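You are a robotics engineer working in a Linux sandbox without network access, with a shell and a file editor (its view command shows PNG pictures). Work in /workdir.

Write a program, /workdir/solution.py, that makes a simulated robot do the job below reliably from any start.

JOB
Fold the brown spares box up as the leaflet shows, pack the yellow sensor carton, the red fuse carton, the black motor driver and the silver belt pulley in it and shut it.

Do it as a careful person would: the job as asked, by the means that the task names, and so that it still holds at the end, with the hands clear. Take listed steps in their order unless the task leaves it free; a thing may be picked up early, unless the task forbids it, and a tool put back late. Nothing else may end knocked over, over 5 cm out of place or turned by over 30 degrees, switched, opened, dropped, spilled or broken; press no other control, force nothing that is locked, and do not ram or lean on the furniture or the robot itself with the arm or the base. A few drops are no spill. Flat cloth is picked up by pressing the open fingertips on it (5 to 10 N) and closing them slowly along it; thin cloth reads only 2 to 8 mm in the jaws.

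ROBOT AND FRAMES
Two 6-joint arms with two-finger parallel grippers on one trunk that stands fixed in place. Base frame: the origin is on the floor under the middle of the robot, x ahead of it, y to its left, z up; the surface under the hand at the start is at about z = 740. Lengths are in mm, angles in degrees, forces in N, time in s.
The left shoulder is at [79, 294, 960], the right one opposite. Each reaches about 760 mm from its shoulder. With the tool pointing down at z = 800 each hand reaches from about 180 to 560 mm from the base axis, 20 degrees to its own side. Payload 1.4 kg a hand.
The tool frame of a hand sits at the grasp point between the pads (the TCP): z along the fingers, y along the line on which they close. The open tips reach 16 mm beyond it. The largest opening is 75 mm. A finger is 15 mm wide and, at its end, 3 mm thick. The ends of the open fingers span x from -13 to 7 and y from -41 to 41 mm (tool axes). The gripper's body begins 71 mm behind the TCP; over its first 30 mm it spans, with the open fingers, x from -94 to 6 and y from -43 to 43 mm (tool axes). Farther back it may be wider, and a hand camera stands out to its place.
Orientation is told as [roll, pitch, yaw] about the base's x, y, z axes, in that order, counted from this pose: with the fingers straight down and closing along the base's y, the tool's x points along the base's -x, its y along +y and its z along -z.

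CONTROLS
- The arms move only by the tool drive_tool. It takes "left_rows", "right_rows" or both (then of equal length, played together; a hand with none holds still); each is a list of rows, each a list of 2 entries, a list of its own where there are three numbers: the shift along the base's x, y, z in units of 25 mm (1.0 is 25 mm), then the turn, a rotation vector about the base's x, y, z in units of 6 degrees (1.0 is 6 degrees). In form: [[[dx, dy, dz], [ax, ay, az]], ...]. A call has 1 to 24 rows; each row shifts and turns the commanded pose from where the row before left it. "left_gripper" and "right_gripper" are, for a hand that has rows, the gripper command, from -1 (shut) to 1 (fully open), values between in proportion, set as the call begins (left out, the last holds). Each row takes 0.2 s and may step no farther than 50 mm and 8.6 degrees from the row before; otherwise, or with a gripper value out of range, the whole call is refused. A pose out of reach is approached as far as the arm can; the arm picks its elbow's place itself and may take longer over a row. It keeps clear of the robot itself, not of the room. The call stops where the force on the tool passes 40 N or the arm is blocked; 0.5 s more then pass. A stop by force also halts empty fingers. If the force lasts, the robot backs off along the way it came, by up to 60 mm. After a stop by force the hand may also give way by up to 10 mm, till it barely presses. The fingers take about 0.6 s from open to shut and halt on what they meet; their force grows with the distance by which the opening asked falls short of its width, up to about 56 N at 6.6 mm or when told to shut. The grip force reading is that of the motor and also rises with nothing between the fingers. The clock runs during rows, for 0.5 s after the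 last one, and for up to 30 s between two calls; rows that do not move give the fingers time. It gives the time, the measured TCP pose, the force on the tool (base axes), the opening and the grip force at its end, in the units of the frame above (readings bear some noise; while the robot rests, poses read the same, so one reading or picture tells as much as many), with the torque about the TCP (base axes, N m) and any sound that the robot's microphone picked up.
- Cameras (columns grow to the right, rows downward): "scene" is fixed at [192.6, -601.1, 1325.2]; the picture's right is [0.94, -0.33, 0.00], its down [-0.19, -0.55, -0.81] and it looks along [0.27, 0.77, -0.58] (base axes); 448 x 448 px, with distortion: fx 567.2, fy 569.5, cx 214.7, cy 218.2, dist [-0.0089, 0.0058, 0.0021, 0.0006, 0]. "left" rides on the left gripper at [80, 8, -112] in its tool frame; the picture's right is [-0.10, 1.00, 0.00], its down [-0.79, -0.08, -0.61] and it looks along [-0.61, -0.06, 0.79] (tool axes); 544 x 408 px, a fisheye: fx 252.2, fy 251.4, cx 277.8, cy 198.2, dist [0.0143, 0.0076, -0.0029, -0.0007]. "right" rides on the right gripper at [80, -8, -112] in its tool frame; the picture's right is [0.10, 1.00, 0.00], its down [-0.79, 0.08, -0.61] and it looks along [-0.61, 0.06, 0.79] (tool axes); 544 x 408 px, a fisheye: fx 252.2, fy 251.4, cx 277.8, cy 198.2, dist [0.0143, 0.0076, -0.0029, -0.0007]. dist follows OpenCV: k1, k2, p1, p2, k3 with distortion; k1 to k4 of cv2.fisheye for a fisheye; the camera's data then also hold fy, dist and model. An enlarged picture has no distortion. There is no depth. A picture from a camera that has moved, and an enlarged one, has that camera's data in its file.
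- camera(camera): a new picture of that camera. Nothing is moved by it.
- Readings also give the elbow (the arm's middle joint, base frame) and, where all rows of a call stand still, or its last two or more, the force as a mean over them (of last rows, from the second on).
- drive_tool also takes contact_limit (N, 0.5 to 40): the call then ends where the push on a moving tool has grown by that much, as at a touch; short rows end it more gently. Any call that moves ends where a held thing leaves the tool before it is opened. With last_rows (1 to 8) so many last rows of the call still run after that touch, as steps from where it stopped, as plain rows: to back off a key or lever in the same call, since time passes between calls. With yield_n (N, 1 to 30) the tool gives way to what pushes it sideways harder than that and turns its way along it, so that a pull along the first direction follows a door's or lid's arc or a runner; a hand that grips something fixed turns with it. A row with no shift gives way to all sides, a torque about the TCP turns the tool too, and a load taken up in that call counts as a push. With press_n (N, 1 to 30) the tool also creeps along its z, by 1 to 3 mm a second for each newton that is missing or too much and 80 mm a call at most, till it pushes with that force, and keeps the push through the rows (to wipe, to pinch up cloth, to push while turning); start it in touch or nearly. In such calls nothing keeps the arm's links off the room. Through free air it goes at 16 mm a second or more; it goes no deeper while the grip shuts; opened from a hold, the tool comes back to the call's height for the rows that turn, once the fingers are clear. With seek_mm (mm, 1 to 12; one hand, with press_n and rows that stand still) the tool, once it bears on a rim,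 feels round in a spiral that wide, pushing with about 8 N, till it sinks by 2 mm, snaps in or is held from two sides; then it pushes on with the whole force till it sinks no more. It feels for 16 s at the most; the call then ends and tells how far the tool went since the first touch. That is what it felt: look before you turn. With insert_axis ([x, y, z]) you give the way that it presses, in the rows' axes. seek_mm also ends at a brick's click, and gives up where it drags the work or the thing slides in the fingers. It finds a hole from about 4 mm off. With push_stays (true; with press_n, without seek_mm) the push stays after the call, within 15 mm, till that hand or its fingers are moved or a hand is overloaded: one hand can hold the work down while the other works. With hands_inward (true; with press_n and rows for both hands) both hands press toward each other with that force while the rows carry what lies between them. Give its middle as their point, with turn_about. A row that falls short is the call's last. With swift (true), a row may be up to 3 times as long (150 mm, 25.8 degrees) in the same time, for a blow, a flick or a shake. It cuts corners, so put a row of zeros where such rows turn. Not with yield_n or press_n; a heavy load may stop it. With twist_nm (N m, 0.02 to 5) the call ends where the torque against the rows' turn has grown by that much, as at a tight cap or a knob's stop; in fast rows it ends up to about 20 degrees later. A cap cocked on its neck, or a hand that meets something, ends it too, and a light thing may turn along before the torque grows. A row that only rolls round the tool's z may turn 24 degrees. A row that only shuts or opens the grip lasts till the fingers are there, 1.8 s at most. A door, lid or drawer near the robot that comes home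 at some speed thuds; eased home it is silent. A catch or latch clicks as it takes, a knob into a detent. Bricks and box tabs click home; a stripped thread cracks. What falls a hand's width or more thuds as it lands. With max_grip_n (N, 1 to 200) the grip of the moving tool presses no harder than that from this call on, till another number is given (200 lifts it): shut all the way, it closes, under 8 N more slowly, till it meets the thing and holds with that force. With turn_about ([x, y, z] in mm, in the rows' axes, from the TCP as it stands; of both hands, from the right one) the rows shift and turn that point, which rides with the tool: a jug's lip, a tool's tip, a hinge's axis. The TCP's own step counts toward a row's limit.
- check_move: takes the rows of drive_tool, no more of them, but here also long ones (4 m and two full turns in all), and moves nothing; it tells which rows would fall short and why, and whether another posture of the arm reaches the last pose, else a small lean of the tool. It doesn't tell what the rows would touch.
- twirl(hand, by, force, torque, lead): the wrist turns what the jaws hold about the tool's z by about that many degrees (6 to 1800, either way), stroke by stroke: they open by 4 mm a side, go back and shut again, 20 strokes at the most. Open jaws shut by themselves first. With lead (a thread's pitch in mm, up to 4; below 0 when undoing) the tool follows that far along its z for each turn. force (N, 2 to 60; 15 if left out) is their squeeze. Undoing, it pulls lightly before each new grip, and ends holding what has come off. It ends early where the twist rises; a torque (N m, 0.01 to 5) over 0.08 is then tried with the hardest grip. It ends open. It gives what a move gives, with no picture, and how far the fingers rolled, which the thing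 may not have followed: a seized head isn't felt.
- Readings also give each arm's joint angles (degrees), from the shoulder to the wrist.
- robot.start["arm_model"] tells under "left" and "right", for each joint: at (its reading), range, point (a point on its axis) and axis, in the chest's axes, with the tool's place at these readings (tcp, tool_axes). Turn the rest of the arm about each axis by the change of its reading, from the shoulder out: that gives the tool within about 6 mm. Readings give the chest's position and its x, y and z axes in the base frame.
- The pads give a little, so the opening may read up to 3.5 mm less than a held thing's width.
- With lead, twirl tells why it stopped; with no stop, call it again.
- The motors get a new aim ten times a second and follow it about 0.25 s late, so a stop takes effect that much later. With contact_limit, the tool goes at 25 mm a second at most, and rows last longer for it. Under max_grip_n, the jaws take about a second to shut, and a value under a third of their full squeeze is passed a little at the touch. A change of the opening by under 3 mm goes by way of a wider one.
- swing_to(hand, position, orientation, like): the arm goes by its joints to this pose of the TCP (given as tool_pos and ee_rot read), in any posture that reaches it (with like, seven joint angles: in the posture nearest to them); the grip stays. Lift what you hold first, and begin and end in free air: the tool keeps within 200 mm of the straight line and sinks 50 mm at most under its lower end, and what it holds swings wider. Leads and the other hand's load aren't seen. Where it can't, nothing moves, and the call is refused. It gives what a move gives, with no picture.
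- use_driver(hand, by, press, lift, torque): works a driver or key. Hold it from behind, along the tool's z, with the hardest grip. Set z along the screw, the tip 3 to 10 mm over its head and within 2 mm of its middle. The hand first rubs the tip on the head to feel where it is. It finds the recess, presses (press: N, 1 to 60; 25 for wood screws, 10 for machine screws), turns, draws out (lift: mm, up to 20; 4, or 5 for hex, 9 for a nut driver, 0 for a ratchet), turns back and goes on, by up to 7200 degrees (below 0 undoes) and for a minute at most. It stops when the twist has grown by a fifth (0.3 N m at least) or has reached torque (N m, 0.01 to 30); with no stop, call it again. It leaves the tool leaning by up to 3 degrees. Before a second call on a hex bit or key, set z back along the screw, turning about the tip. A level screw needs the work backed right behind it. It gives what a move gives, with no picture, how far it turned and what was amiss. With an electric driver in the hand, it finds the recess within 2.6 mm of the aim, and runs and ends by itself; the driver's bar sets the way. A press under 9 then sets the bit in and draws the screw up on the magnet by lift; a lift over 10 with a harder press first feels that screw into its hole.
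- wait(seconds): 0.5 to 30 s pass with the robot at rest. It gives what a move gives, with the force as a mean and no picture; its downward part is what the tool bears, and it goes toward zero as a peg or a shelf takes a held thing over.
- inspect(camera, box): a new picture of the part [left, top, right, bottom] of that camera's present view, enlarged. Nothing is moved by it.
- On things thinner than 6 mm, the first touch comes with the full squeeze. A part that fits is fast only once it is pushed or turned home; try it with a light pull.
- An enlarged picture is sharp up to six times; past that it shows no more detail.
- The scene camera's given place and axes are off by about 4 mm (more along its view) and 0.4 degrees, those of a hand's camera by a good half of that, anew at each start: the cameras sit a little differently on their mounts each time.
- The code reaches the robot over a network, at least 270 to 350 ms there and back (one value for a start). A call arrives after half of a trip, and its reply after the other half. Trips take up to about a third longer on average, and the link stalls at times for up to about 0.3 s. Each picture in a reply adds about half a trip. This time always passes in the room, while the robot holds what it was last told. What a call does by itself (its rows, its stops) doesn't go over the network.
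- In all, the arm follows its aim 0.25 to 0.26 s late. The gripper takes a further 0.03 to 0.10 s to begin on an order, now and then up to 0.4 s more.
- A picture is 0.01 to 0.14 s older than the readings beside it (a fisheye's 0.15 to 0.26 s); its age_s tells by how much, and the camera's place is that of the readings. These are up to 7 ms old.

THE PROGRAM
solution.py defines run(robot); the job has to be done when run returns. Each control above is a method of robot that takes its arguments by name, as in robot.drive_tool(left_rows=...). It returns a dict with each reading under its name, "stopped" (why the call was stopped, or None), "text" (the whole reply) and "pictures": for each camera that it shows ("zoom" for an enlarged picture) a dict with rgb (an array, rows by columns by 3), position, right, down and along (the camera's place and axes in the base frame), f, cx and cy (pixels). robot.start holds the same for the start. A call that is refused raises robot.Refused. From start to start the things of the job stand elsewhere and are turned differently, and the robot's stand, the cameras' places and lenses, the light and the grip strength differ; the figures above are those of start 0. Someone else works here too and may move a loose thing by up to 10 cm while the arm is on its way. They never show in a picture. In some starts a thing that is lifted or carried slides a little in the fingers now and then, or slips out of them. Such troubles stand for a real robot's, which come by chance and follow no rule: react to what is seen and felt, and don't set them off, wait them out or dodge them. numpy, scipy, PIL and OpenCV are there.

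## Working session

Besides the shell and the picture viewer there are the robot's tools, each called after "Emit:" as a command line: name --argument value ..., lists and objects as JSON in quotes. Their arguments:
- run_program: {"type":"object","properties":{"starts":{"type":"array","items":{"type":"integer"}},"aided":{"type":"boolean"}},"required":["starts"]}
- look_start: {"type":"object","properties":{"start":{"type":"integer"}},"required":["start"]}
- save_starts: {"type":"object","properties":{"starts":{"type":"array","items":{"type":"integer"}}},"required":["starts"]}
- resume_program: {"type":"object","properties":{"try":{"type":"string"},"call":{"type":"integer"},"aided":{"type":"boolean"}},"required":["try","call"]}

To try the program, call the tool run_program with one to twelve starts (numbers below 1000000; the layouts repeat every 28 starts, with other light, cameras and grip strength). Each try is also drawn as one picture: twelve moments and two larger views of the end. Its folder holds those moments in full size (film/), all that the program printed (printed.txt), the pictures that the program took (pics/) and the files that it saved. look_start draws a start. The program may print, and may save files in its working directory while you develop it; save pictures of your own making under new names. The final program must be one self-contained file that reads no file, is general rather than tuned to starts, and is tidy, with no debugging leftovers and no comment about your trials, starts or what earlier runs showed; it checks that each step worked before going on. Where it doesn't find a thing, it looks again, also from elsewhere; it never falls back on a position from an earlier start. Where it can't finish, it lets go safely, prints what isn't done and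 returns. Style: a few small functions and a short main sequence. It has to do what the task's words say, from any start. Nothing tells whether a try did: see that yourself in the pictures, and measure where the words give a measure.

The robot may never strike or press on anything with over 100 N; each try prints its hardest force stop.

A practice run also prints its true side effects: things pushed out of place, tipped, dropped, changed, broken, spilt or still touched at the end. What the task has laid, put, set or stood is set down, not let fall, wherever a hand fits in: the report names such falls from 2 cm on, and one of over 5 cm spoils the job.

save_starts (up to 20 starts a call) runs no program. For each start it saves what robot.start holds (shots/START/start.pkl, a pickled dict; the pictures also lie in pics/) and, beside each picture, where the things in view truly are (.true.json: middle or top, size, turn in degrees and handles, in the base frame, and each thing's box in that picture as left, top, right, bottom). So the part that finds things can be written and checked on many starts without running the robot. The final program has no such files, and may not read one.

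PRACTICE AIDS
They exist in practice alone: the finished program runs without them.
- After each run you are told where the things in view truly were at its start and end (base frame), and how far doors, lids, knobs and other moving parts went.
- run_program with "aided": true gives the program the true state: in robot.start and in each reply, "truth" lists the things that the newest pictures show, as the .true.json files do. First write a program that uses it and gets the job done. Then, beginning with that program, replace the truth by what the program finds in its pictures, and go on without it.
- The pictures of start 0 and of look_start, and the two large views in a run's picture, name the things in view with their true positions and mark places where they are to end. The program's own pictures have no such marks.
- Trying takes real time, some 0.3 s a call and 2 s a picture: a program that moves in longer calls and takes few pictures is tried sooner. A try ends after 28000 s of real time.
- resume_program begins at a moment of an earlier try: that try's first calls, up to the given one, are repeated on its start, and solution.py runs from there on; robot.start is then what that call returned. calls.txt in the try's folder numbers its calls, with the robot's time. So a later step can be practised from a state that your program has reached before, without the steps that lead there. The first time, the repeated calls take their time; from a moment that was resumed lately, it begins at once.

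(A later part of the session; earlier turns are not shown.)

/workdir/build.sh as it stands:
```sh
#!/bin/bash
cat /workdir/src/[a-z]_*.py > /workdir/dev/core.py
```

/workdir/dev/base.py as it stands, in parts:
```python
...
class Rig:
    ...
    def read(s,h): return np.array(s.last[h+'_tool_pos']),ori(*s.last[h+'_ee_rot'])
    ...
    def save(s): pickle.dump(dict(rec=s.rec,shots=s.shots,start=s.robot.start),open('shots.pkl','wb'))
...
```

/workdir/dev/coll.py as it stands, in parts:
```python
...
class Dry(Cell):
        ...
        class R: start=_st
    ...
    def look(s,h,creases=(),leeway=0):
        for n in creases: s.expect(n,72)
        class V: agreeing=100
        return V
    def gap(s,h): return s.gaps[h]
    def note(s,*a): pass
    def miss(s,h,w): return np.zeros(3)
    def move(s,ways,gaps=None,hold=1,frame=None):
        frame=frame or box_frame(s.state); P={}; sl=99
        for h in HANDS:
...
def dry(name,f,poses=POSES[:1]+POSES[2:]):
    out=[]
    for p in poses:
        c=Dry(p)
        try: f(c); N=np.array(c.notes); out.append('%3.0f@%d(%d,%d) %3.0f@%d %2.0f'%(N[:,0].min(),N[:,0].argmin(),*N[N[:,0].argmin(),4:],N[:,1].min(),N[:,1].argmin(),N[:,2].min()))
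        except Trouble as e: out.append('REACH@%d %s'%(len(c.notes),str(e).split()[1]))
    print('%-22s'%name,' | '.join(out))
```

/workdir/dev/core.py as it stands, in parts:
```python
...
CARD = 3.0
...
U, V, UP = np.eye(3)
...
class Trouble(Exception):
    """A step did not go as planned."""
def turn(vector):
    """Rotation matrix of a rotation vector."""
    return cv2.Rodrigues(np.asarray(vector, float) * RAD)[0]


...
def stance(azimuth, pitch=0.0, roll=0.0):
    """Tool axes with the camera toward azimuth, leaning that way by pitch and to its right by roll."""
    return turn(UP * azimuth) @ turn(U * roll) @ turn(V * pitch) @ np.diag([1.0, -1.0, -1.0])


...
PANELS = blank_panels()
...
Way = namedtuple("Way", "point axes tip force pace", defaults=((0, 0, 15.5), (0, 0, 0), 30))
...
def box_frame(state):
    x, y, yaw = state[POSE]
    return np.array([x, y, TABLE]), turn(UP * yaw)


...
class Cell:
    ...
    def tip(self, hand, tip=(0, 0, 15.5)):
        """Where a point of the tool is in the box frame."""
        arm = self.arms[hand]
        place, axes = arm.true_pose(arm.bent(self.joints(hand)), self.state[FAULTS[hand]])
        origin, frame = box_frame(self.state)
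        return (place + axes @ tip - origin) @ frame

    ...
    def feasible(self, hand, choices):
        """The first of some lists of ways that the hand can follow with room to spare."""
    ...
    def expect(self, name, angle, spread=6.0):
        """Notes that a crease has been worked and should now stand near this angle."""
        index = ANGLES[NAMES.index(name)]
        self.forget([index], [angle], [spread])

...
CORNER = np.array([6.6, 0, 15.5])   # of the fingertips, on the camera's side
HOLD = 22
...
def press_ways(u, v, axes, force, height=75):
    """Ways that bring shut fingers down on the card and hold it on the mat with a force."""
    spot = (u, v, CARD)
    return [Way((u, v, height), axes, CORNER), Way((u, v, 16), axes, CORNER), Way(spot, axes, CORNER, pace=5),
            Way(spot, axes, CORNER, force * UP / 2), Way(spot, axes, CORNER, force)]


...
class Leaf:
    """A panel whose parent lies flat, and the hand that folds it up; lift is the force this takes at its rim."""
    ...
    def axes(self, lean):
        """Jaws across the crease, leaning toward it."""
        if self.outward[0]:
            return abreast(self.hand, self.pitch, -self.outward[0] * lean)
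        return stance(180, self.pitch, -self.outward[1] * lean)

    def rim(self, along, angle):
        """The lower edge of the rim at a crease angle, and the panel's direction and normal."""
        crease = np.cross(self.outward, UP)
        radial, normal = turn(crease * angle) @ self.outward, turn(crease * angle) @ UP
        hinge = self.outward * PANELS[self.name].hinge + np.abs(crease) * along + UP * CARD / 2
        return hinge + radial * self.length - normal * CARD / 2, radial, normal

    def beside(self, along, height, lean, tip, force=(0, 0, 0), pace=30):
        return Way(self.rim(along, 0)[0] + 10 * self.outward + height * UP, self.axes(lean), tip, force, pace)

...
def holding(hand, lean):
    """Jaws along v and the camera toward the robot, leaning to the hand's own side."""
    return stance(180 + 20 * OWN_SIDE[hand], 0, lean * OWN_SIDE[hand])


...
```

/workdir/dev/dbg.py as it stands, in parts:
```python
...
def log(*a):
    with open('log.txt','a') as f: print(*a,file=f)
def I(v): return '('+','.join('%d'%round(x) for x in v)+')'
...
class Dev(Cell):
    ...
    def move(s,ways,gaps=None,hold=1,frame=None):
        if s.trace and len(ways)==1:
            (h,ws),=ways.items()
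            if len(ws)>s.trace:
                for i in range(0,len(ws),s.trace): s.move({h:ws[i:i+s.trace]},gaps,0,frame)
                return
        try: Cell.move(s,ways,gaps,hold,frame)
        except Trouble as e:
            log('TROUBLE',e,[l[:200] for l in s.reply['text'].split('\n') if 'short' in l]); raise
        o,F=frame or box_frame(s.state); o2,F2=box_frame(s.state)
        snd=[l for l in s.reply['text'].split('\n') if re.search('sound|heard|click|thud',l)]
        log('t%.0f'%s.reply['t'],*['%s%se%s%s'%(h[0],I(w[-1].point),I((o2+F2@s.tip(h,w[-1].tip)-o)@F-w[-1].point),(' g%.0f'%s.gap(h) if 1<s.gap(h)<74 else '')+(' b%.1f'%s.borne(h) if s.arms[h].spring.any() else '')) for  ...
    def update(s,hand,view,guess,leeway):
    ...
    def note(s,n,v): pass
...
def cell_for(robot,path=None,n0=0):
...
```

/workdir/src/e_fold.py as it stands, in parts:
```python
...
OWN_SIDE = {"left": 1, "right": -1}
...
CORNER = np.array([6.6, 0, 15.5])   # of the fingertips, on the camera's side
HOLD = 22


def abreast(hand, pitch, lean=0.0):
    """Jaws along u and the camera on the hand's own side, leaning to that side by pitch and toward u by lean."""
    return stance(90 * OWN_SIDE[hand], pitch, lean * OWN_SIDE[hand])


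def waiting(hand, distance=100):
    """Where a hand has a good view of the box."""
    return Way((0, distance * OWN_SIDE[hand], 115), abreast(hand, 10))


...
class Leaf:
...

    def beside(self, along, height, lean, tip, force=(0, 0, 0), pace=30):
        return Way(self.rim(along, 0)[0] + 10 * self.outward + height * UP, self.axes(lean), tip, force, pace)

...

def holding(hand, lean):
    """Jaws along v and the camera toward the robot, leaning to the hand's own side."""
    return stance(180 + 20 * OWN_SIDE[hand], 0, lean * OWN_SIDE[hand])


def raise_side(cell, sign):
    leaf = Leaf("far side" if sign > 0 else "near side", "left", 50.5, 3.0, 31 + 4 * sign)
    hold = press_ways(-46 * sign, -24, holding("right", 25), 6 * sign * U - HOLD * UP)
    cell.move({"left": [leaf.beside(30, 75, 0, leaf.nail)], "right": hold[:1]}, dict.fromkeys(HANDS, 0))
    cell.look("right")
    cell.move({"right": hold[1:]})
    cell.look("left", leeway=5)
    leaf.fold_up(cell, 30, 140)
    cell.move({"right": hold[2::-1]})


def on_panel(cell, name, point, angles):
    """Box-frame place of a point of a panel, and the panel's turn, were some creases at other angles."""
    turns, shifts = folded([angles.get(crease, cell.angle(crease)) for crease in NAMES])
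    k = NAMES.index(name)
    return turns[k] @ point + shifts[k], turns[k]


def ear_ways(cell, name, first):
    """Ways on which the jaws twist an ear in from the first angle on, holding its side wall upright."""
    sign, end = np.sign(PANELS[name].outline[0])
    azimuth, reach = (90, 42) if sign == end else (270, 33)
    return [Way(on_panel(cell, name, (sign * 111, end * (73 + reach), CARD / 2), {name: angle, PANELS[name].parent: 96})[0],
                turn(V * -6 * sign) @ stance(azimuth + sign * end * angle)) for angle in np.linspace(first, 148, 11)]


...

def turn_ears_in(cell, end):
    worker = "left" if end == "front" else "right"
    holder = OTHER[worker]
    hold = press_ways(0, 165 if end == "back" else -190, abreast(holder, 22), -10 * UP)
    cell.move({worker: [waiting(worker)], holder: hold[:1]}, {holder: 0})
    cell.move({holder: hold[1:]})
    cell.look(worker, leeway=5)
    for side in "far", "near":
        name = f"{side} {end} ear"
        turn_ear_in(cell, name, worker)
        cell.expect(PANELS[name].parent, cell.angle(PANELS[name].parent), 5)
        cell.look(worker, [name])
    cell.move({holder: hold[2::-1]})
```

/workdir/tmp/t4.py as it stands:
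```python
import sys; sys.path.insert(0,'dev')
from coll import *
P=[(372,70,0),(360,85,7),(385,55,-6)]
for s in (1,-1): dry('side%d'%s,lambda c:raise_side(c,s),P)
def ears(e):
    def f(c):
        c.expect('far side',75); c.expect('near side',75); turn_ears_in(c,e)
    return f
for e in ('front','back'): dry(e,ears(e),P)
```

Emit:
resume_program --try "037_start10" --call 26 --aided true

```text
start 10: the program crashed; ended at 202 s after 53 calls; force stops 0; side effects: spares box inner is still touched; picture: runs/043_start10/film.png
truly, at the start (base frame, mm): brown spares box middle [367.0, 24.0, 741.0], turned 157.0 degrees; yellow sensor carton middle [565.0, 170.0, 750.0], turned 21.0 degrees; brown spares box inside top [367.0, 22.0, 743.0], turned 157.0 degrees; red fuse carton middle [617.0, 71.0, 750.0], turned 158.0 degrees; black motor driver middle [631.0, -19.0, 749.0], turned -92.0 degrees; silver belt pulley middle [624.0, -140.0, 750.0], turned -59.0 degrees; yellow plug middle [303.0, -431.0, 746.0], turned -90.0 degrees; yellow plug middle [303.0, -471.0, 746.0], turned -90.0 degrees; yellow plug middle [303.0, -391.0, 746.0], turned -90.0 degrees; yellow plug middle [303.0, -511.0, 746.0], turned -90.0 degrees; brown spares box right front ear middle [307.0, 161.0, 741.0], turned to -0.0 degrees (shut 90.0, open 0.0); brown spares box right side middle [267.0, 67.0, 741.0], turned to -0.0 degrees (shut 90.0, open 0.0); yellow lead middle [460.0, -432.0, 743.0]; yellow lead middle [460.0, -472.0, 743.0]; brown spares box front wall middle [408.0, 118.0, 741.0], turned to -0.0 degrees (shut 90.0, open 0.0); brown spares box wall top middle [419.0, 144.0, 741.0], turned to -0.0 degrees (shut 90.0, open 0.0)
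truly, at the end (base frame, mm): brown spares box middle [404.0, 63.0, 742.0], turned -170.0 degrees; yellow sensor carton middle [582.0, 172.0, 750.0], turned 14.0 degrees; brown spares box inside top [405.0, 61.0, 743.0], turned -170.0 degrees; red fuse carton middle [617.0, 71.0, 750.0], turned 158.0 degrees; black motor driver middle [631.0, -19.0, 749.0], turned -92.0 degrees; silver belt pulley middle [624.0, -140.0, 750.0], turned -59.0 degrees; brown spares box inner wall middle [376.0, 220.0, 741.0], turned to -0.1 degrees (shut 90.0, open 0.0); brown spares box wall top middle [381.0, 192.0, 741.0], turned to 0.1 degrees (shut 90.0, open 0.0); brown spares box front wall middle [386.0, 163.0, 741.0], turned to 0.1 degrees (shut 90.0, open 0.0); brown spares box left front ear middle [455.0, 156.0, 775.0], turned to 71.5 degrees (shut 90.0, open 0.0); brown spares box right front ear middle [319.0, 128.0, 778.0], turned to 76.4 degrees (shut 90.0, open 0.0); brown spares box back wall middle [423.0, -38.0, 742.0], turned to -0.6 degrees (shut 90.0, open 0.0); brown spares box left back ear middle [514.0, -21.0, 766.0], turned to -1.1 degrees (shut 90.0, open 0.0); brown spares box right back ear middle [327.0, -55.0, 764.0], turned to 0.1 degrees (shut 90.0, open 0.0); brown spares box lid middle [440.0, -133.0, 741.0], turned to 0.4 degrees (shut 90.0, open 0.0); brown spares box left side middle [495.0, 79.0, 766.0], turned to 70.6 degrees (shut 90.0, open 0.0)
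truly, parts that move: brown spares box right front ear turns from 90 (shut) to 0 (open) degrees: -0 at the start, -0 to 147.6 on the way, 76.4 at the end; brown spares box right side turns from 90 (shut) to 0 (open) degrees: -0 at the start, -0 to 108.4 on the way, 92 at the end; brown spares box front wall turns from 90 (shut) to 0 (open) degrees: -0 at the start, -0 to 2.1 on the way, 0.1 at the end; brown spares box wall top turns from 90 (shut) to 0 (open) degrees: -0 at the start, -0 to 1.4 on the way, 0.1 at the end; brown spares box inner wall turns from 90 (shut) to 0 (open) degrees: 0 at the start, -0.1 to 0.1 on the way, -0.1 at the end; brown spares box lid turns from 90 (shut) to 0 (open) degrees: -0 at the start, -0.2 to 6.1 on the way, 0.4 at the end; brown spares box back wall turns from 90 (shut) to 0 (open) degrees: 0 at the start, -8.1 to 0.2 on the way, -0.6 at the end; brown spares box right lid wing turns from 90 (shut) to 0 (open) degrees: 0 at the start, 0 to 0.4 on the way, 0.4 at the end
Traceback (most recent call last):
  File "solution.py", line 8, in run
    turn_ears_in(c,'back'); stand_by(c); c.look('left'); c.zoom(); c.keep('ears')
    ~~~~~~~~~~~~^^^^^^^^^^
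  File "/workdir/dev/core.py", line 800, in turn_ears_in
    turn_ear_in(cell, name, worker)
    ~~~~~~~~~~~^^^^^^^^^^^^^^^^^^^^
  File "/workdir/dev/core.py", line 783, in turn_ear_in
    cell.move({hand: [start._replace(point=start.point + 55 * UP), start._replace(pace=14)]}, {hand: 46})
    ~~~~~~~~~^^^^^^^^^^^^^^^^^^^^^^^^^^^^^^^^^^^^^^^^^^^^^^^^^^^^^^^^^^^^^^^^^^^^^^^^^^^^^^^^^^^^^^^^^^^^
  File "/workdir/dev/dbg.py", line 32, in move
    try: Cell.move(s,ways,gaps,hold,frame)
         ~~~~~~~~~^^^^^^^^^^^^^^^^^^^^^^^^
  File "/workdir/dev/core.py", line 474, in move
    rows = {hand: self.arms[hand].rows(ways.get(hand, []), *frame, self.state[FAULTS[hand]])
                  ~~~~~~~~~~~~~~~~~~~~^^^^^^^^^^^^^^^^^^^^^^^^^^^^^^^^^^^^^^^^^^^^^^^^^^^^^^
  File "/workdir/dev/core.py", line 363, in rows
    rows += self.rows_to(*self.settings(*self.goal[:2], tip, self.goal[2], faults))
                          ~~~~~~~~~~~~~^^^^^^^^^^^^^^^^^^^^^^^^^^^^^^^^^^^^^^^^^^^
  File "/workdir/dev/core.py", line 330, in settings
    raise Trouble(f"the {self.hand} hand cannot reach {place.round()}")
core.Trouble: the right hand cannot reach [512. -26. 839.]
```

```bash
cd /workdir; ./lg
```

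```text
/workdir/runs/043_start10
t54 l(144,30,75)e(2,3,4) r(-46,-24,75)e(-3,-2,-4)| L1 r 234 (402,61,1)|t58 r(-46,-24,3)e(-8,-2,0) b0.9| L2 l 167 (401,58,1)|t64 l(123,30,36)e(-71,2,-35) b0.3|t72 l(58,30,25)e(-35,5,-15) g40 b-0.1|t75 l(144,30,75)e(-6,1,-5) g40| L3 l 162 (403,56,1)|t80 l(123,30,36)e(-2,9,-8) b0.9 (405,65,741,3,0) FS=32|t89 l(58,30,25)e(-9,-3,4) g40 b0.8 FS=135|t91 l(144,30,75)e(-6,1,-9) g40 FS=71| L4 l 215 (400,57,4) FS=63|t95 r(-46,-24,75)e(3,1,2) (406,63,741,3,0)|t98 l(-144,30,75)e(2,-3,2) r(46,-24,75)e(0,0,3)| L5 r 155 (401,61,4) FS=72|t102 r(46,-24,3)e(-4,0,-2) b0.9| L6 l 159 (397,62,4)|t108 l(-123,30,36)e(72,-14,4) b0.1 (410,66,741,1,0) NS=11|t116 l(-58,30,25)e(-27,7,-10) g40 b2.0 NS=72|t118 l(-51,30,17)e(-31,10,-12) g40 b2.1|t120 l(-144,30,75)e(5,-1,2) g40 NS=38| L7 l 138 (402,65,2) NS=40|t126 l(-123,30,36)e(50,-7,0) b0.3 NS=108|t135 l(-58,30,25)e(13,1,4) g40 b0.1 NS=60|t137 l(-144,30,75)e(1,1,1) g40 NS=54| L8 l 123 (404,67,2) NS=55|t141 r(46,-24,75)e(2,1,1)|KEEP sides call 57|t145 l(0,100,115)e(-2,-1,3) g40 r(0,-190,75)e(-1,-1,-3)|t148 r(0,-190,3)e(-2,-2,-2) b0.8| L9 l 167 (404,69,1) NS=58|t151 l(96,108,28)e(-1,-3,3) g46|t153 l(81,115,28)e(6,-8,5) g2 (416,68,744,-1,2) L=6 BW=-8 FW=2 FS=97|t161 l(59,38,26)e(-12,8,8) g2 (407,63,741,9,0) L=0 FFE=139 FS=92 BW=-0 FW=0|t164 l(40,74,24)e(-10,1,9) g2 FFE=82|t169 l(0,100,115)e(-2,0,-3) g30 FFE=72| L10 l 180 (400,62,10) FFE=63|t178 l(-105,108,27)e(-1,0,1) g46|t181 l(-72,105,27)e(-1,2,9) g2 (404,62,741,10,0) NFE=17 NS=96|t186 l(-64,45,27)e(-3,-5,12) g2 (404,62,743,10,1) L=4 NFE=148 NS=92 BW=-6|t188 l(-49,70,25)e(0,-4,11) g2 L=1 NFE=100 BW=-1|t193 l(0,100,115)e(2,-2,0) g30 NFE=76| L11 l 173 (399,63,11) NS=62 NFE=75|t196 r(0,-190,75)e(1,0,0)| snap|KEEP fears call 76|t199 r(0,-100,115)e(0,4,1) l(0,165,75)e(0,3,1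) FS=71|t202 l(0,165,3)e(-5,2,-4) b0.7| L12 r 167 (398,63,11) FFE=66|TROUBLE the right hand cannot reach [512. -26. 839.] []|
```

```bash
cd /workdir; cat > tmp/t6.py <<'E'
import sys; sys.path.insert(0,'dev')
from coll import *
P=[(372,70,0),(360,85,7),(400,55,-6),(405,70,8)]
for last in (125,135,145):
  for pitch in (27,35):
    def f(sign):
        def g(cell):
            leaf = Leaf("far side" if sign > 0 else "near side", "left", 50.5, 3.0, pitch)
            hold = press_ways(-46 * sign, -24, holding("right", 25), 6 * sign * U - HOLD * UP)
            cell.move({"left": [leaf.beside(30, 75, 0, leaf.nail)], "right": hold[:1]}); cell.move({"right": hold[1:]})
            cell.move({'left':[Way(leaf.rim(30,a)[0]-22*leaf.rim(30,a)[1],leaf.axes(a-90),CORNER) for a in np.linspace(90,last,8)]})
        return g
    for s in (1,-1): dry('%d %d %d'%(last,pitch,s),f(s),P)
E
python3 tmp/t6.py
```

```text
125 27 1                 8@2(7,5)  44@1 35 |   8@2(7,5)  40@1 33 |   8@2(7,5)  65@1 28 |   8@2(7,5)  86@1 35
125 27 -1               27@2(6,5)  30@1 28 |  27@2(6,5)  16@1 29 |  27@2(6,5)  63@0 16 |  27@2(6,5)  51@1 31
125 35 1                26@2(7,5)  44@1 36 |  26@2(7,5)  40@1 29 |  26@2(7,5)  65@1 32 |  26@2(7,5)  86@1 40
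125 35 -1               36@2(6,5)  27@1 28 |  36@2(6,5)  10@1 23 |  36@2(6,5)  64@0 21 |  36@2(6,5)  51@1 33
135 27 1                18@2(7,5)  44@1 31 |  18@2(7,5)  40@1 26 |  18@2(7,5)  65@1 28 |  18@2(7,5)  86@1 35
135 27 -1                6@2(6,5)  30@1 13 |   6@2(6,5)  16@1 23 | REACH@2 left |   6@2(6,5)  51@1 15
135 35 1                31@2(7,5)  44@1 28 |  31@2(7,5)  40@1 23 |  31@2(7,5)  65@1 32 |  31@2(7,5)  86@1 34
135 35 -1               20@2(6,5)  27@1 18 |  20@2(6,5)  10@1 23 |  20@2(6,5)  64@0  4 |  20@2(6,5)  51@1 23
145 27 1                 4@2(6,5)  44@1 25 |   4@2(6,5)  40@1 22 |   4@2(6,5)  65@1 28 |   4@2(6,5)  86@1 31
145 27 -1              REACH@2 left |  17@2(6,5)  16@1 14 | REACH@2 left | REACH@2 left
145 35 1                20@2(6,5)  44@1 19 |  20@2(6,5)  40@1 13 |  20@2(6,5)  65@1 28 |  20@2(6,5)  86@1 23
145 35 -1               27@2(6,5)  27@1  9 |  27@2(6,5)  10@1 20 | REACH@2 left |  27@2(6,5)  51@1 12
```

```bash
cd /workdir; python3 - <<'E'
s=open('src/e_fold.py').read()
a=s.index('    def beside(self'); b=s.index('def holding(')
s=s[:a]+'''    def beside(self, along, height, lean=0, tip=CORNER, force=(0, 0, 0), pace=30):
        return Way(self.rim(along, 0)[0] + 17 * self.outward + height * UP, self.axes(lean), tip, force, pace)

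    def landing(self, along, lean, tip):
        """Ways that set a fingertip on the mat beside the flat panel."""
        return [self.beside(along, 16, lean, tip), self.beside(along, 0, lean, tip, pace=5), self.beside(along, 0, lean, tip, -3 * UP)]

    def pry(self, along):
        """Ways that push the flat rim toward its crease with shut fingers and carry it up a little by friction."""
        rim, push = self.rim(along, 0)[0], -3 * self.lift * self.outward
        ways = self.landing(along, 3, self.nail) + [
            Way(rim + 3 * self.outward, self.axes(3), self.nail, -3 * self.outward - 3 * UP, 10),
            Way(rim, self.axes(2), self.nail, push - 3 * UP), Way(rim, self.axes(2), self.nail, push)]
        for angle in range(6, 43, 6):
            rim, radial, normal = self.rim(along, angle)
            force = self.lift * (min(angle / 13, 1) * normal - 3 * radial)
            ways.append(Way(rim + 2 * UP, self.axes(np.clip(angle - 10, 3, 20)), self.nail, force))
        return ways

    def scoop(self, along, undercut):
        """Ways that slide a leaning fingertip under the raised rim and lead the panel nearly upright."""
        under = self.rim(along, 0)[0] - 5 * self.outward
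        ways = [self.beside(along, 35), *self.landing(along, -undercut / 2, self.pad)]
        ways += [Way(under, self.axes(-undercut), self.pad, -6 * self.outward - 2.5 * UP, 8)] * 3
        for angle in range(16, 81, 8):
            rim, radial, normal = self.rim(along, angle)
            lean, depth = np.interp(angle, [48, 80], [-undercut, 0]), np.interp(angle, [16, 40, 80], [10, 14, 22])
            force = self.lift * normal - np.interp(angle, [25, 70], [5, 0]) * radial
            ways.append(Way(rim - depth * self.rim(along, 90 + lean)[1], self.axes(lean), self.pad, force))
        return ways

    def bend(self, along, radius, angles):
        """Ways that turn the jaws with the gripped panel about its crease."""
        rims = [self.rim(along, angle) for angle in angles]
        return [Way(rim + (radius - self.length) * radial + normal * CARD / 2, self.axes(angle - 90), CORNER)
                for angle, (rim, radial, normal) in zip(angles, rims)]

    def seize(self, cell, along):
        """Works the flat panel up and shuts the jaws on it; tells whether they have it."""
        hand = self.hand
        cell.move({hand: self.pry(along)}, {hand: 0})
        cell.move({hand: cell.feasible(hand, (self.scoop(along, undercut) for undercut in (22, 17, 12, 7, 3)))}, {hand: self.SPAN})
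        cell.move({hand: self.bend(along, self.length - 24, [86, 88, 90])}, {hand: 0}, hold=2)
        return cell.gap(hand) > CARD_IN_JAWS

    def fold_up(self, cell, along):
        """Bends the panel far past the upright, from where it springs about half way back."""
        hand = self.hand
        for _ in range(5):
            held = self.seize(cell, along)
            if held:
                grip = cell.tip(hand, CORNER)
                spot = grip @ np.abs(np.cross(self.outward, UP)), grip[2] - CARD / 2
                ways = cell.feasible(hand, (self.bend(*spot, np.arange(97, last + 1, 6.5)) for last in (143, 136, 130, 123, 117)))
                cell.move({hand: ways}, hold=2)
                cell.move({hand: ways[::-2]}, hold=0)
            free = self.bend(along, self.length + 25, [80])
            cell.move({hand: self.bend(along, self.length - 20, [80, 80]) + free + [self.beside(along, 75)]}, {hand: self.SPAN})
            cell.expect(self.name, 68 if held else 10, 4 if held else 10)
            cell.look(hand, leeway=6)
            if held:
                return
        raise Trouble(f"the {self.name} does not come up")


'''+s[b:]
s=s.replace("HOLD = 22\n","HOLD = 22\nCARD_IN_JAWS = 1.0                  # the opening reads more than this with card between the fingers\n")
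s=s.replace('''"left", 50.5, 3.0, 31 + 4 * sign)''','''"left", 50.5, 3.0, 33)''').replace("leaf.beside(30, 75, 0, leaf.nail)","leaf.beside(30, 75)").replace("leaf.fold_up(cell, 30, 140)","leaf.fold_up(cell, 30)").replace("press_ways(-46 * sign, -24,","press_ways(-46 * sign, -30,")
a=s.index('def ear_ways('); b=s.index('def turn_ears_in(')
s=s[:a]+'''def ear_ways(cell, name, hand, first):
    """Ways on which the jaws twist an ear in from the first angle on, holding its side wall upright."""
    sign, end = np.sign(PANELS[name].outline[0])
    azimuth, reach = (90, 42) if sign == end else (270, 33)
    ways = []
    for angle in np.linspace(first, 154, 11):
        point = on_panel(cell, name, (sign * 110, end * (73 + reach), CARD / 2), {name: min(angle, 146), PANELS[name].parent: 92})[0]
        lean = turn(U * OWN_SIDE[hand] * np.interp(angle, [10, 70], [-14, 0])) @ turn(V * -6 * sign)
        ways.append(Way(point, lean @ stance(azimuth + sign * end * angle)))
    return ways


def turn_ear_in(cell, name, hand):
    """Takes an ear loosely between the fingers and twists it in well past the square, from where it springs back."""
    sign, end = np.sign(PANELS[name].outline[0])
    ways = cell.feasible(hand, (ear_ways(cell, name, hand, cell.angle(name) + ahead) for ahead in range(0, 50, 8)))
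    top = on_panel(cell, name, (sign * 124, end * 110, CARD / 2), {})[0]
    start = ways[0]._replace(point=np.r_[top[:2], ways[0].point[2]])
    cell.move({hand: [start._replace(point=start.point + 42 * UP), start._replace(pace=14)]}, {hand: 46})
    cell.move({hand: [ways[0]._replace(pace=4), *ways, ways[-1], ways[-3], ways[-5]]}, {hand: 7}, hold=0)
    rest = ways[-5]
    cell.move({hand: [rest, rest, rest._replace(point=rest.point + 40 * UP, pace=20), waiting(hand)]}, {hand: 30})


'''+s[b:]
s=s.replace("press_ways(0, 165 if end == \"back\" else -190, abreast(holder, 22), -10 * UP)","press_ways(0, 162 if end == \"back\" else -170, abreast(holder, 22), -16 * UP)")
open('src/e_fold.py','w').write(s)
s=open('dev/coll.py').read()
s=s.replace("    def note(s,*a): pass\n","    def note(s,*a): pass\n    def tip(s,h,tip=(0,0,15.5)):\n        p,R,_=s.arms[h].goal; o,F=box_frame(s.state); return (p+R@tip-o)@F\n")
open('dev/coll.py','w').write(s)
s=open('dev/dbg.py').read()
s=s.replace("' g%.0f'%s.gap(h) if 1<s.gap(h)<74","' g%.2g'%s.gap(h) if .5<s.gap(h)<74")
open('dev/dbg.py','w').write(s)
E
./build.sh; sed -i 's/^P=.*/P=[(372,70,0),(365,85,7),(400,55,-6),(402,63,10)]/' tmp/t4.py; python3 tmp/t4.py
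```

```text
side1                   24@5(6,5)  44@1 13 |  24@5(6,5)  46@1 13 |  24@5(6,5)  65@1 13 |  24@5(6,5)  87@1  6
side-1                  21@5(6,5)  10@3 11 |  25@5(6,5)   1@2  9 |  27@5(6,5)  40@3 13 |  25@5(6,5)  34@2 13
front                   77@6(7,7)  81@6 20 |  76@6(7,7)  50@5 13 |  78@6(7,7) 116@6 26 |  74@6(7,6)  89@5 13
back                    45@6(6,7)  84@5  8 |  46@6(6,7)  90@6  8 |  47@6(6,7)  98@5  4 |  54@6(16,7) 131@6 11
```

Emit:
resume_program --try "037_start10" --call 26 --aided true

```text
start 10: the program crashed; ended at 101 s after 19 calls; force stops 1, the hardest at 40 N; side effects: spares box is still touched; picture: runs/044_start10/film.png
truly, at the start (base frame, mm): brown spares box middle [367.0, 24.0, 741.0], turned 157.0 degrees; yellow sensor carton middle [565.0, 170.0, 750.0], turned 21.0 degrees; brown spares box inside top [367.0, 22.0, 743.0], turned 157.0 degrees; red fuse carton middle [617.0, 71.0, 750.0], turned 158.0 degrees; black motor driver middle [631.0, -19.0, 749.0], turned -92.0 degrees; silver belt pulley middle [624.0, -140.0, 750.0], turned -59.0 degrees; yellow plug middle [303.0, -431.0, 746.0], turned -90.0 degrees; yellow plug middle [303.0, -471.0, 746.0], turned -90.0 degrees; yellow plug middle [303.0, -391.0, 746.0], turned -90.0 degrees; yellow plug middle [303.0, -511.0, 746.0], turned -90.0 degrees; brown spares box right front ear middle [307.0, 161.0, 741.0], turned to -0.0 degrees (shut 90.0, open 0.0); brown spares box right side middle [267.0, 67.0, 741.0], turned to -0.0 degrees (shut 90.0, open 0.0); yellow lead middle [460.0, -432.0, 743.0]; yellow lead middle [460.0, -472.0, 743.0]; brown spares box front wall middle [408.0, 118.0, 741.0], turned to -0.0 degrees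 (shut 90.0, open 0.0); brown spares box wall top middle [419.0, 144.0, 741.0], turned to -0.0 degrees (shut 90.0, open 0.0)
truly, at the end (base frame, mm): brown spares box middle [417.0, 64.0, 741.0], turned 180.0 degrees; yellow sensor carton middle [582.0, 172.0, 750.0], turned 14.0 degrees; brown spares box inside top [417.0, 62.0, 743.0], turned 180.0 degrees; red fuse carton middle [617.0, 71.0, 750.0], turned 158.0 degrees; black motor driver middle [631.0, -19.0, 749.0], turned -92.0 degrees; silver belt pulley middle [624.0, -140.0, 750.0], turned -59.0 degrees; brown spares box right side middle [308.0, 64.0, 742.0], turned to -0.0 degrees (shut 90.0, open 0.0); brown spares box left side middle [509.0, 63.0, 766.0], turned to 72.8 degrees (shut 90.0, open 0.0); brown spares box left back ear middle [509.0, -38.0, 766.0], turned to -0.9 degrees (shut 90.0, open 0.0); brown spares box back wall middle [417.0, -39.0, 742.0], turned to 0.2 degrees (shut 90.0, open 0.0); brown spares box right front ear middle [308.0, 166.0, 742.0], turned to 0.2 degrees (shut 90.0, open 0.0); brown spares box right back ear middle [308.0, -38.0, 742.0], turned to 0.3 degrees (shut 90.0, open 0.0); brown spares box left front ear middle [510.0, 166.0, 766.0], turned to -0.9 degrees (shut 90.0, open 0.0); brown spares box front wall middle [418.0, 166.0, 742.0], turned to 0.3 degrees (shut 90.0, open 0.0); brown spares box lid middle [417.0, -136.0, 742.0], turned to -0.2 degrees (shut 90.0, open 0.0); brown spares box left lid wing middle [516.0, -139.0, 742.0], turned to 0.1 degrees (shut 90.0, open 0.0)
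truly, parts that move: brown spares box right front ear turns from 90 (shut) to 0 (open) degrees: -0 at the start, -0 to 0.3 on the way, 0.2 at the end; brown spares box right side turns from 90 (shut) to 0 (open) degrees: -0 at the start, -0 to 0.3 on the way, -0 at the end; brown spares box front wall turns from 90 (shut) to 0 (open) degrees: -0 at the start, -0 to 0.3 on the way, 0.3 at the end; brown spares box wall top turns from 90 (shut) to 0 (open) degrees: -0 at the start, -0 to -0 on the way, -0 at the end; brown spares box inner wall turns from 90 (shut) to 0 (open) degrees: 0 at the start, 0 to 0 on the way, 0 at the end; brown spares box lid turns from 90 (shut) to 0 (open) degrees: -0 at the start, -0.2 to -0 on the way, -0.2 at the end; brown spares box back wall turns from 90 (shut) to 0 (open) degrees: 0 at the start, 0 to 0.2 on the way, 0.2 at the end; brown spares box right lid wing turns from 90 (shut) to 0 (open) degrees: 0 at the start, 0 to 0 on the way, 0 at the end
Traceback (most recent call last):
  File "solution.py", line 5, in run
    for s in (1,-1): raise_side(c,s)
                     ~~~~~~~~~~^^^^^
  File "/workdir/dev/core.py", line 774, in raise_side
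    leaf.fold_up(cell, 30)
    ~~~~~~~~~~~~^^^^^^^^^^
  File "/workdir/dev/core.py", line 746, in fold_up
    held = self.seize(cell, along)
  File "/workdir/dev/core.py", line 738, in seize
    cell.move({hand: cell.feasible(hand, (self.scoop(along, undercut) for undercut in (22, 17, 12, 7, 3)))}, {hand: self.SPAN})
    ~~~~~~~~~^^^^^^^^^^^^^^^^^^^^^^^^^^^^^^^^^^^^^^^^^^^^^^^^^^^^^^^^^^^^^^^^^^^^^^^^^^^^^^^^^^^^^^^^^^^^^^^^^^^^^^^^^^^^^^^^^^
  File "/workdir/dev/dbg.py", line 32, in move
    try: Cell.move(s,ways,gaps,hold,frame)
         ~~~~~~~~~^^^^^^^^^^^^^^^^^^^^^^^^
  File "/workdir/dev/core.py", line 483, in move
    raise Trouble(self.reply["stopped"] or "a move fell short")
core.Trouble: stopped in row 13 (left hand): the force on the tool passed its limit at 40 N (the readings are from after the stop); the commanded pose is now the measured one
```

```bash
cd /workdir; ./lg
```

```text
/workdir/runs/044_start10
t54 l(152,30,75)e(1,1,3) r(-46,-30,75)e(-1,-2,-3)| L1 r 235 (402,60,1)|t58 r(-46,-30,3)e(-5,1,1) b0.9| L2 l 166 (401,57,1)|t64 l(123,30,36)e(-1,17,-15) b0.9 (401,67,741,5,0) FS=24|t71 l(94,30,29)e(13,1,4) g40 b1.3 FS=53|t73 l(84,30,28)e(-6,-1,12) g2.3 FS=86|t76 l(54,29,25)e(-5,-4,-1) g1.6 (409,66,741,2,0) FS=139 FFE=-9 FBE=-9|t78 l(75,29,39)e(3,-6,1) g1.5 (414,64,741,1,0) FS=104 FFE=-1 FBE=-1|t81 l(152,30,75)e(-1,2,3) g40 FS=74| L3 l 223 (407,59,1) FS=66|t85 r(-46,-30,75)e(0,1,0)|t88 l(-152,30,75)e(-1,1,-1) r(46,-30,75)e(0,-1,2)| L4 r 98 (407,61,1)|t92 r(46,-30,3)e(-1,2,0) b0.9| L5 l 184 (405,61,2)|t98 l(-123,30,36)e(82,-9,8) b-0.0 (418,64,741,0,0)|TROUBLE stopped in row 13 (left hand): the force on the tool passed its limit at 40 N (the readings are from after the stop); the commanded pose is now the measured one []|
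```

```bash
cd /workdir; ls runs/044_start10/film; python3 - <<'E'
from PIL import Image
im=Image.open('runs/044_start10/film.png'); print(im.size)
w,h=im.size; im.crop((0,int(h*0.55),w,h)).save('tmp/a.png')
E
```

```text
00_49s.png
01_54s.png
02_54s.png
03_64s.png
04_70s.png
05_76s.png
06_76s.png
07_82s.png
08_88s.png
09_98s.png
10_98s.png
11_101s.png
(1280, 1000)
```

View /workdir/tmp/a.png

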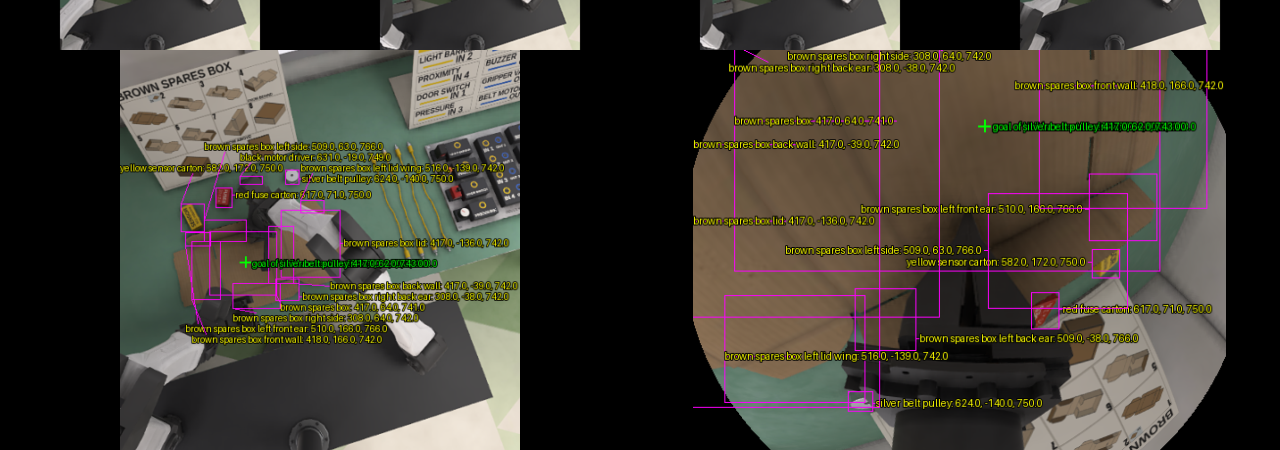

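```bash
cd /workdir; python3 - <<'E'
from PIL import Image
fs=['08_88s','09_98s','10_98s','11_101s']
ims=[Image.open(f'runs/044_start10/film/{f}.png') for f in fs]; print(ims[0].size)
w,h=ims[0].size
M=Image.new('RGB',(4*380,380))
for k,im in enumerate(ims): M.paste(im.crop((int(w*.2),int(h*.3),int(w*.55),int(h*.85))).resize((380,380),Image.LANCZOS),(380*k,0))
M.save('tmp/a.png')
E
tail -4 runs/044_start10/calls.txt; ls runs/044_start10 runs/044_start10/pics
```

```text
(640, 400)
42 91.7 s drive_tool
43 92.1 s camera
44 97.5 s drive_tool
45 100.9 s drive_tool
runs/044_start10:
calls.txt
film
film.png
log.txt
pics
printed.txt
solution.py

runs/044_start10/pics:
037_right.json
037_right.png
040_right.json
040_right.png
042_left.json
042_left.png
053_left.json
053_left.png
058_right.json
058_right.png
060_left.json
060_left.png
fit001.jpg
fit002.jpg
fit003.jpg
fit004.jpg
fit005.jpg
```

View /workdir/tmp/a.png

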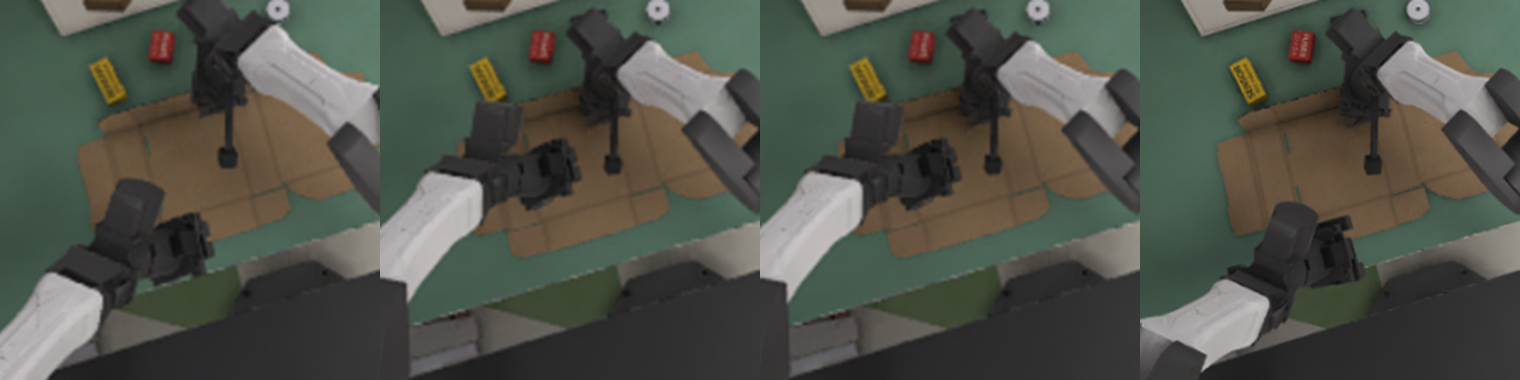

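```bash
cd /workdir; python3 - <<'E'
s=open('src/e_fold.py').read()
s=s.replace("return [self.beside(along, 16, lean, tip), self.beside(along, 0, lean, tip, pace=5),","return [self.beside(along, 32, lean, tip)] * 2 + [\n            self.beside(along, 14, lean, tip, pace=10), self.beside(along, 0, lean, tip, pace=4),")
s=s.replace("ways = [self.beside(along, 35), *self.landing(along, -undercut / 2, self.pad)]","ways = self.landing(along, -undercut / 2, self.pad)")
s=s.replace("def pry(self, along):","def pry(self, along, push):").replace("rim, push = self.rim(along, 0)[0], -3 * self.lift * self.outward","rim, inward = self.rim(along, 0)[0], -push * self.outward")
s=s.replace("self.nail, push - 3 * UP), Way(rim, self.axes(2), self.nail, push)]","self.nail, inward - 3 * UP), Way(rim, self.axes(2), self.nail, inward - UP)]")
s=s.replace('''        for angle in range(6, 43, 6):
            rim, radial, normal = self.rim(along, angle)
            force = self.lift * (min(angle / 13, 1) * normal - 3 * radial)
            ways.append(Way(rim + 2 * UP, self.axes(np.clip(angle - 10, 3, 20)), self.nail, force))
''','''        for angle in range(4, 37, 4):
            rim, radial, normal = self.rim(along, angle)
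            force = self.lift * min(angle / 13, 1) * normal - push * radial
            ways.append(Way(rim, self.axes(np.clip(angle - 14, 2, 16)), self.nail, force))
''')
s=s.replace("def seize(self, cell, along):","def seize(self, cell, along, push):").replace("self.pry(along)}","self.pry(along - 14, push)}")
s=s.replace('''        for _ in range(5):
            held = self.seize(cell, along)''','''        for push in np.array([2.7, 3.0, 2.4, 3.2, 2.7]) * self.lift:
            held = self.seize(cell, along, push)''')
s=s.replace('''"left", 50.5, 3.0, 33)''','''"left", 50.5, 4.0, 33)''').replace("6 * sign * U - HOLD * UP","7 * sign * U - HOLD * UP")
s=s.replace("self.lift * normal - np.interp(angle, [25, 70], [5, 0])","self.lift * np.interp(angle, [16, 48], [0.75, 1]) * normal - np.interp(angle, [25, 70], [5, 0])")
open('src/e_fold.py','w').write(s)
E
./build.sh; python3 tmp/t4.py
```

```text
side1                   24@5(6,5)  44@1 13 |  24@5(6,5)  46@1 13 |  24@5(6,5)  65@1 13 |  24@5(6,5)  87@1  7
side-1                  21@5(6,5)  11@3 11 |  25@5(6,5)   4@3  9 |  27@5(6,5)  41@3 13 |  25@5(6,5)  38@3 13
front                   77@6(7,7)  81@6 20 |  76@6(7,7)  50@5 13 |  78@6(7,7) 116@6 26 |  74@6(7,6)  89@5 13
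back                    45@6(6,7)  84@5  8 |  46@6(6,7)  90@6  8 |  47@6(6,7)  98@5  4 |  54@6(16,7) 131@6 11
```

Emit:
resume_program --try "037_start10" --call 26 --aided true

```text
start 10: the program crashed; ended at 156 s after 40 calls; force stops 0; side effects: spares box lid is still touched; spares box left front ear is still touched; picture: runs/045_start10/film.png
truly, at the start (base frame, mm): brown spares box middle [367.0, 24.0, 741.0], turned 157.0 degrees; yellow sensor carton middle [565.0, 170.0, 750.0], turned 21.0 degrees; brown spares box inside top [367.0, 22.0, 743.0], turned 157.0 degrees; red fuse carton middle [617.0, 71.0, 750.0], turned 158.0 degrees; black motor driver middle [631.0, -19.0, 749.0], turned -92.0 degrees; silver belt pulley middle [624.0, -140.0, 750.0], turned -59.0 degrees; yellow plug middle [303.0, -431.0, 746.0], turned -90.0 degrees; yellow plug middle [303.0, -471.0, 746.0], turned -90.0 degrees; yellow plug middle [303.0, -391.0, 746.0], turned -90.0 degrees; yellow plug middle [303.0, -511.0, 746.0], turned -90.0 degrees; brown spares box right front ear middle [307.0, 161.0, 741.0], turned to -0.0 degrees (shut 90.0, open 0.0); brown spares box right side middle [267.0, 67.0, 741.0], turned to -0.0 degrees (shut 90.0, open 0.0); yellow lead middle [460.0, -432.0, 743.0]; yellow lead middle [460.0, -472.0, 743.0]; brown spares box front wall middle [408.0, 118.0, 741.0], turned to -0.0 degrees (shut 90.0, open 0.0); brown spares box wall top middle [419.0, 144.0, 741.0], turned to -0.0 degrees (shut 90.0, open 0.0)
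truly, at the end (base frame, mm): brown spares box middle [430.0, 64.0, 742.0], turned 172.0 degrees; yellow sensor carton middle [585.0, 171.0, 750.0], turned 14.0 degrees; brown spares box inside top [429.0, 63.0, 743.0], turned 172.0 degrees; red fuse carton middle [617.0, 71.0, 750.0], turned 158.0 degrees; black motor driver middle [631.0, -19.0, 749.0], turned -92.0 degrees; silver belt pulley middle [624.0, -140.0, 750.0], turned -59.0 degrees; brown spares box left front ear middle [527.0, 154.0, 767.0], turned to 2.6 degrees (shut 90.0, open 0.0); brown spares box lid middle [402.0, -133.0, 741.0], turned to 1.0 degrees (shut 90.0, open 0.0); brown spares box back wall middle [415.0, -37.0, 742.0], turned to -1.3 degrees (shut 90.0, open 0.0); brown spares box wall top middle [448.0, 194.0, 742.0], turned to -0.1 degrees (shut 90.0, open 0.0); brown spares box front wall middle [444.0, 166.0, 742.0], turned to 0.7 degrees (shut 90.0, open 0.0); brown spares box right lid wing middle [304.0, -123.0, 742.0], turned to 0.1 degrees (shut 90.0, open 0.0); brown spares box inner wall middle [451.0, 222.0, 742.0], turned to 0.0 degrees (shut 90.0, open 0.0); brown spares box left lid wing middle [500.0, -150.0, 742.0], turned to 0.1 degrees (shut 90.0, open 0.0); brown spares box left back ear middle [500.0, -48.0, 768.0], turned to -0.8 degrees (shut 90.0, open 0.0); brown spares box right back ear middle [321.0, -23.0, 765.0], turned to 0.4 degrees (shut 90.0, open 0.0)
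truly, parts that move: brown spares box right front ear turns from 90 (shut) to 0 (open) degrees: -0 at the start, -0 to 0.4 on the way, 0.4 at the end; brown spares box right side turns from 90 (shut) to 0 (open) degrees: -0 at the start, -0 to 120.5 on the way, 62.6 at the end; brown spares box front wall turns from 90 (shut) to 0 (open) degrees: -0 at the start, -0 to 0.7 on the way, 0.7 at the end; brown spares box wall top turns from 90 (shut) to 0 (open) degrees: -0 at the start, -0.1 to -0 on the way, -0.1 at the end; brown spares box inner wall turns from 90 (shut) to 0 (open) degrees: 0 at the start, 0 to 0 on the way, 0 at the end; brown spares box lid turns from 90 (shut) to 0 (open) degrees: -0 at the start, -0.2 to 1 on the way, 1 at the end; brown spares box back wall turns from 90 (shut) to 0 (open) degrees: 0 at the start, -1.3 to 0.2 on the way, -1.3 at the end; brown spares box right lid wing turns from 90 (shut) to 0 (open) degrees: 0 at the start, 0 to 0.1 on the way, 0.1 at the end
Traceback (most recent call last):
  File "solution.py", line 7, in run
    turn_ears_in(c,'front'); c.snap('scene'); c.keep('fears')
    ~~~~~~~~~~~~^^^^^^^^^^^
  File "/workdir/dev/core.py", line 819, in turn_ears_in
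    turn_ear_in(cell, name, worker)
    ~~~~~~~~~~~^^^^^^^^^^^^^^^^^^^^
  File "/workdir/dev/core.py", line 805, in turn_ear_in
    cell.move({hand: [ways[0]._replace(pace=4), *ways, ways[-1], ways[-3], ways[-5]]}, {hand: 7}, hold=0)
    ~~~~~~~~~^^^^^^^^^^^^^^^^^^^^^^^^^^^^^^^^^^^^^^^^^^^^^^^^^^^^^^^^^^^^^^^^^^^^^^^^^^^^^^^^^^^^^^^^^^^^
  File "/workdir/dev/dbg.py", line 32, in move
    try: Cell.move(s,ways,gaps,hold,frame)
         ~~~~~~~~~^^^^^^^^^^^^^^^^^^^^^^^^
  File "/workdir/dev/core.py", line 483, in move
    raise Trouble(self.reply["stopped"] or "a move fell short")
core.Trouble: stopped in row 4 (left hand): the held thing left the tool; the commanded pose is now the measured one
```

```bash
cd /workdir; ./lg
```

```text
/workdir/runs/045_start10
t54 l(152,30,75)e(1,1,3) r(-46,-30,75)e(-1,-1,-3)| L1 r 235 (403,61,1)|t58 r(-46,-30,3)e(-6,-2,-1) b0.9| L2 l 166 (401,58,1)|t66 l(126,16,30)e(2,9,-7) b0.9 (404,65,741,3,0) FS=25|t74 l(94,30,29)e(9,1,7) g40 b1.1 FS=62|t76 l(84,30,28)e(-3,0,9) g1.8 FS=87|t79 l(55,30,23)e(-4,-2,-1) g1.8 (410,64,741,1,0) FS=140 FFE=-10 FBE=-10|t81 l(76,30,36)e(3,-3,0) g2 (414,63,741,0,0) FS=104 FFE=-1 FBE=-1|t84 l(152,30,75)e(-3,0,2) g40 FS=74| L3 l 216 (408,58,1) FS=67|t88 r(-46,-30,75)e(2,1,2)|t91 l(-152,30,75)e(1,-1,0) r(46,-30,75)e(0,-1,3)| L4 r 95 (408,60,1)|t95 r(46,-30,3)e(-1,1,-2) b0.9| L5 l 182 (406,60,1)|t103 l(-126,16,30)e(7,19,-11) b0.8 (427,64,741,-4,0) NS=23|t110 l(-94,30,29)e(44,-8,14) g40 b-0.1 (433,64,741,-6,0) NS=6|t112 l(-84,30,28)e(2,1,-1)|t115 l(-152,30,75)e(5,0,1) g40| L6 l 144 (423,60,-5) NS=5|t123 l(-126,16,30)e(-1,12,-3) b0.9 NS=40|t131 l(-94,30,29)e(-25,1,-1) g40 b1.5 (439,64,741,-8,0) FFE=3|t133 l(-84,30,28)e(-25,0,4) g4.1 NS=46|t136 l(-65,30,25)e(12,-4,15) g1.7 NS=120|t138 l(-77,30,31)e(0,-5,16) g1.7 (433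,65,741,-8,0) NS=98|t141 l(-152,30,75)e(3,0,0) g39 NS=63| L7 l 149 (420,62,-7) NS=69|t144 r(46,-30,75)e(4,1,-1) (429,64,741,-8,0)|KEEP sides call 61|t148 l(0,100,115)e(-1,-1,2) g39 r(0,-170,75)e(0,0,-4)|t151 r(0,-170,3)e(-1,-2,-2) b0.9| L8 l 123 (421,66,-7)|t155 l(99,110,27)e(0,0,3) g46|TROUBLE stopped in row 4 (left hand): the held thing left the tool; the commanded pose is now the measured one []|
```

```bash
cd /workdir; python3 - <<'E'
s=open('src/e_fold.py').read()
s=s.replace("    cell.move({hand: [ways[0]._replace(pace=4), *ways, ways[-1], ways[-3], ways[-5]]}, {hand: 7}, hold=0)\n","    cell.move({}, {hand: 7}, hold=2)\n    cell.move({hand: [ways[0]._replace(pace=6), *ways[1:], ways[-1], ways[-3], ways[-5]]}, hold=0)\n")
s=s.replace("start = ways[0]._replace(point=np.r_[top[:2], ways[0].point[2]])","start = ways[0]._replace(point=np.r_[top[:2] - [3 * sign, 0], ways[0].point[2]])")
open('src/e_fold.py','w').write(s)
E
./build.sh
cat > solution.py <<'E'
import sys; sys.path.insert(0,'/workdir/dev')
from dbg import *
def run(robot):
    c=cell_for(robot,'037/flat')
    c.look('right')
    def rep(h): log('   ',h[0],I(c.tip(h,CORNER)),'F',I(c.reply[h+'_force']))
    h='right'
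    for N in (22,12):
        c.move({'left':[waiting('left',155)],h:press_ways(46,-30,holding(h,25),-N*UP)},{h:0}); rep(h)
        for F in (-4,-7,-10,-13,0,4,7,10,13,0):
            if abs(F)>N*.7: continue
            c.move({h:[Way((46,-30,3),holding(h,25),CORNER,F*U-N*UP)]},hold=4); rep(h)
        c.move({h:press_ways(46,-30,holding(h,25),-N*UP)[2::-1]}); c.look(h,leeway=8)
E
```

```text
(no output)
```

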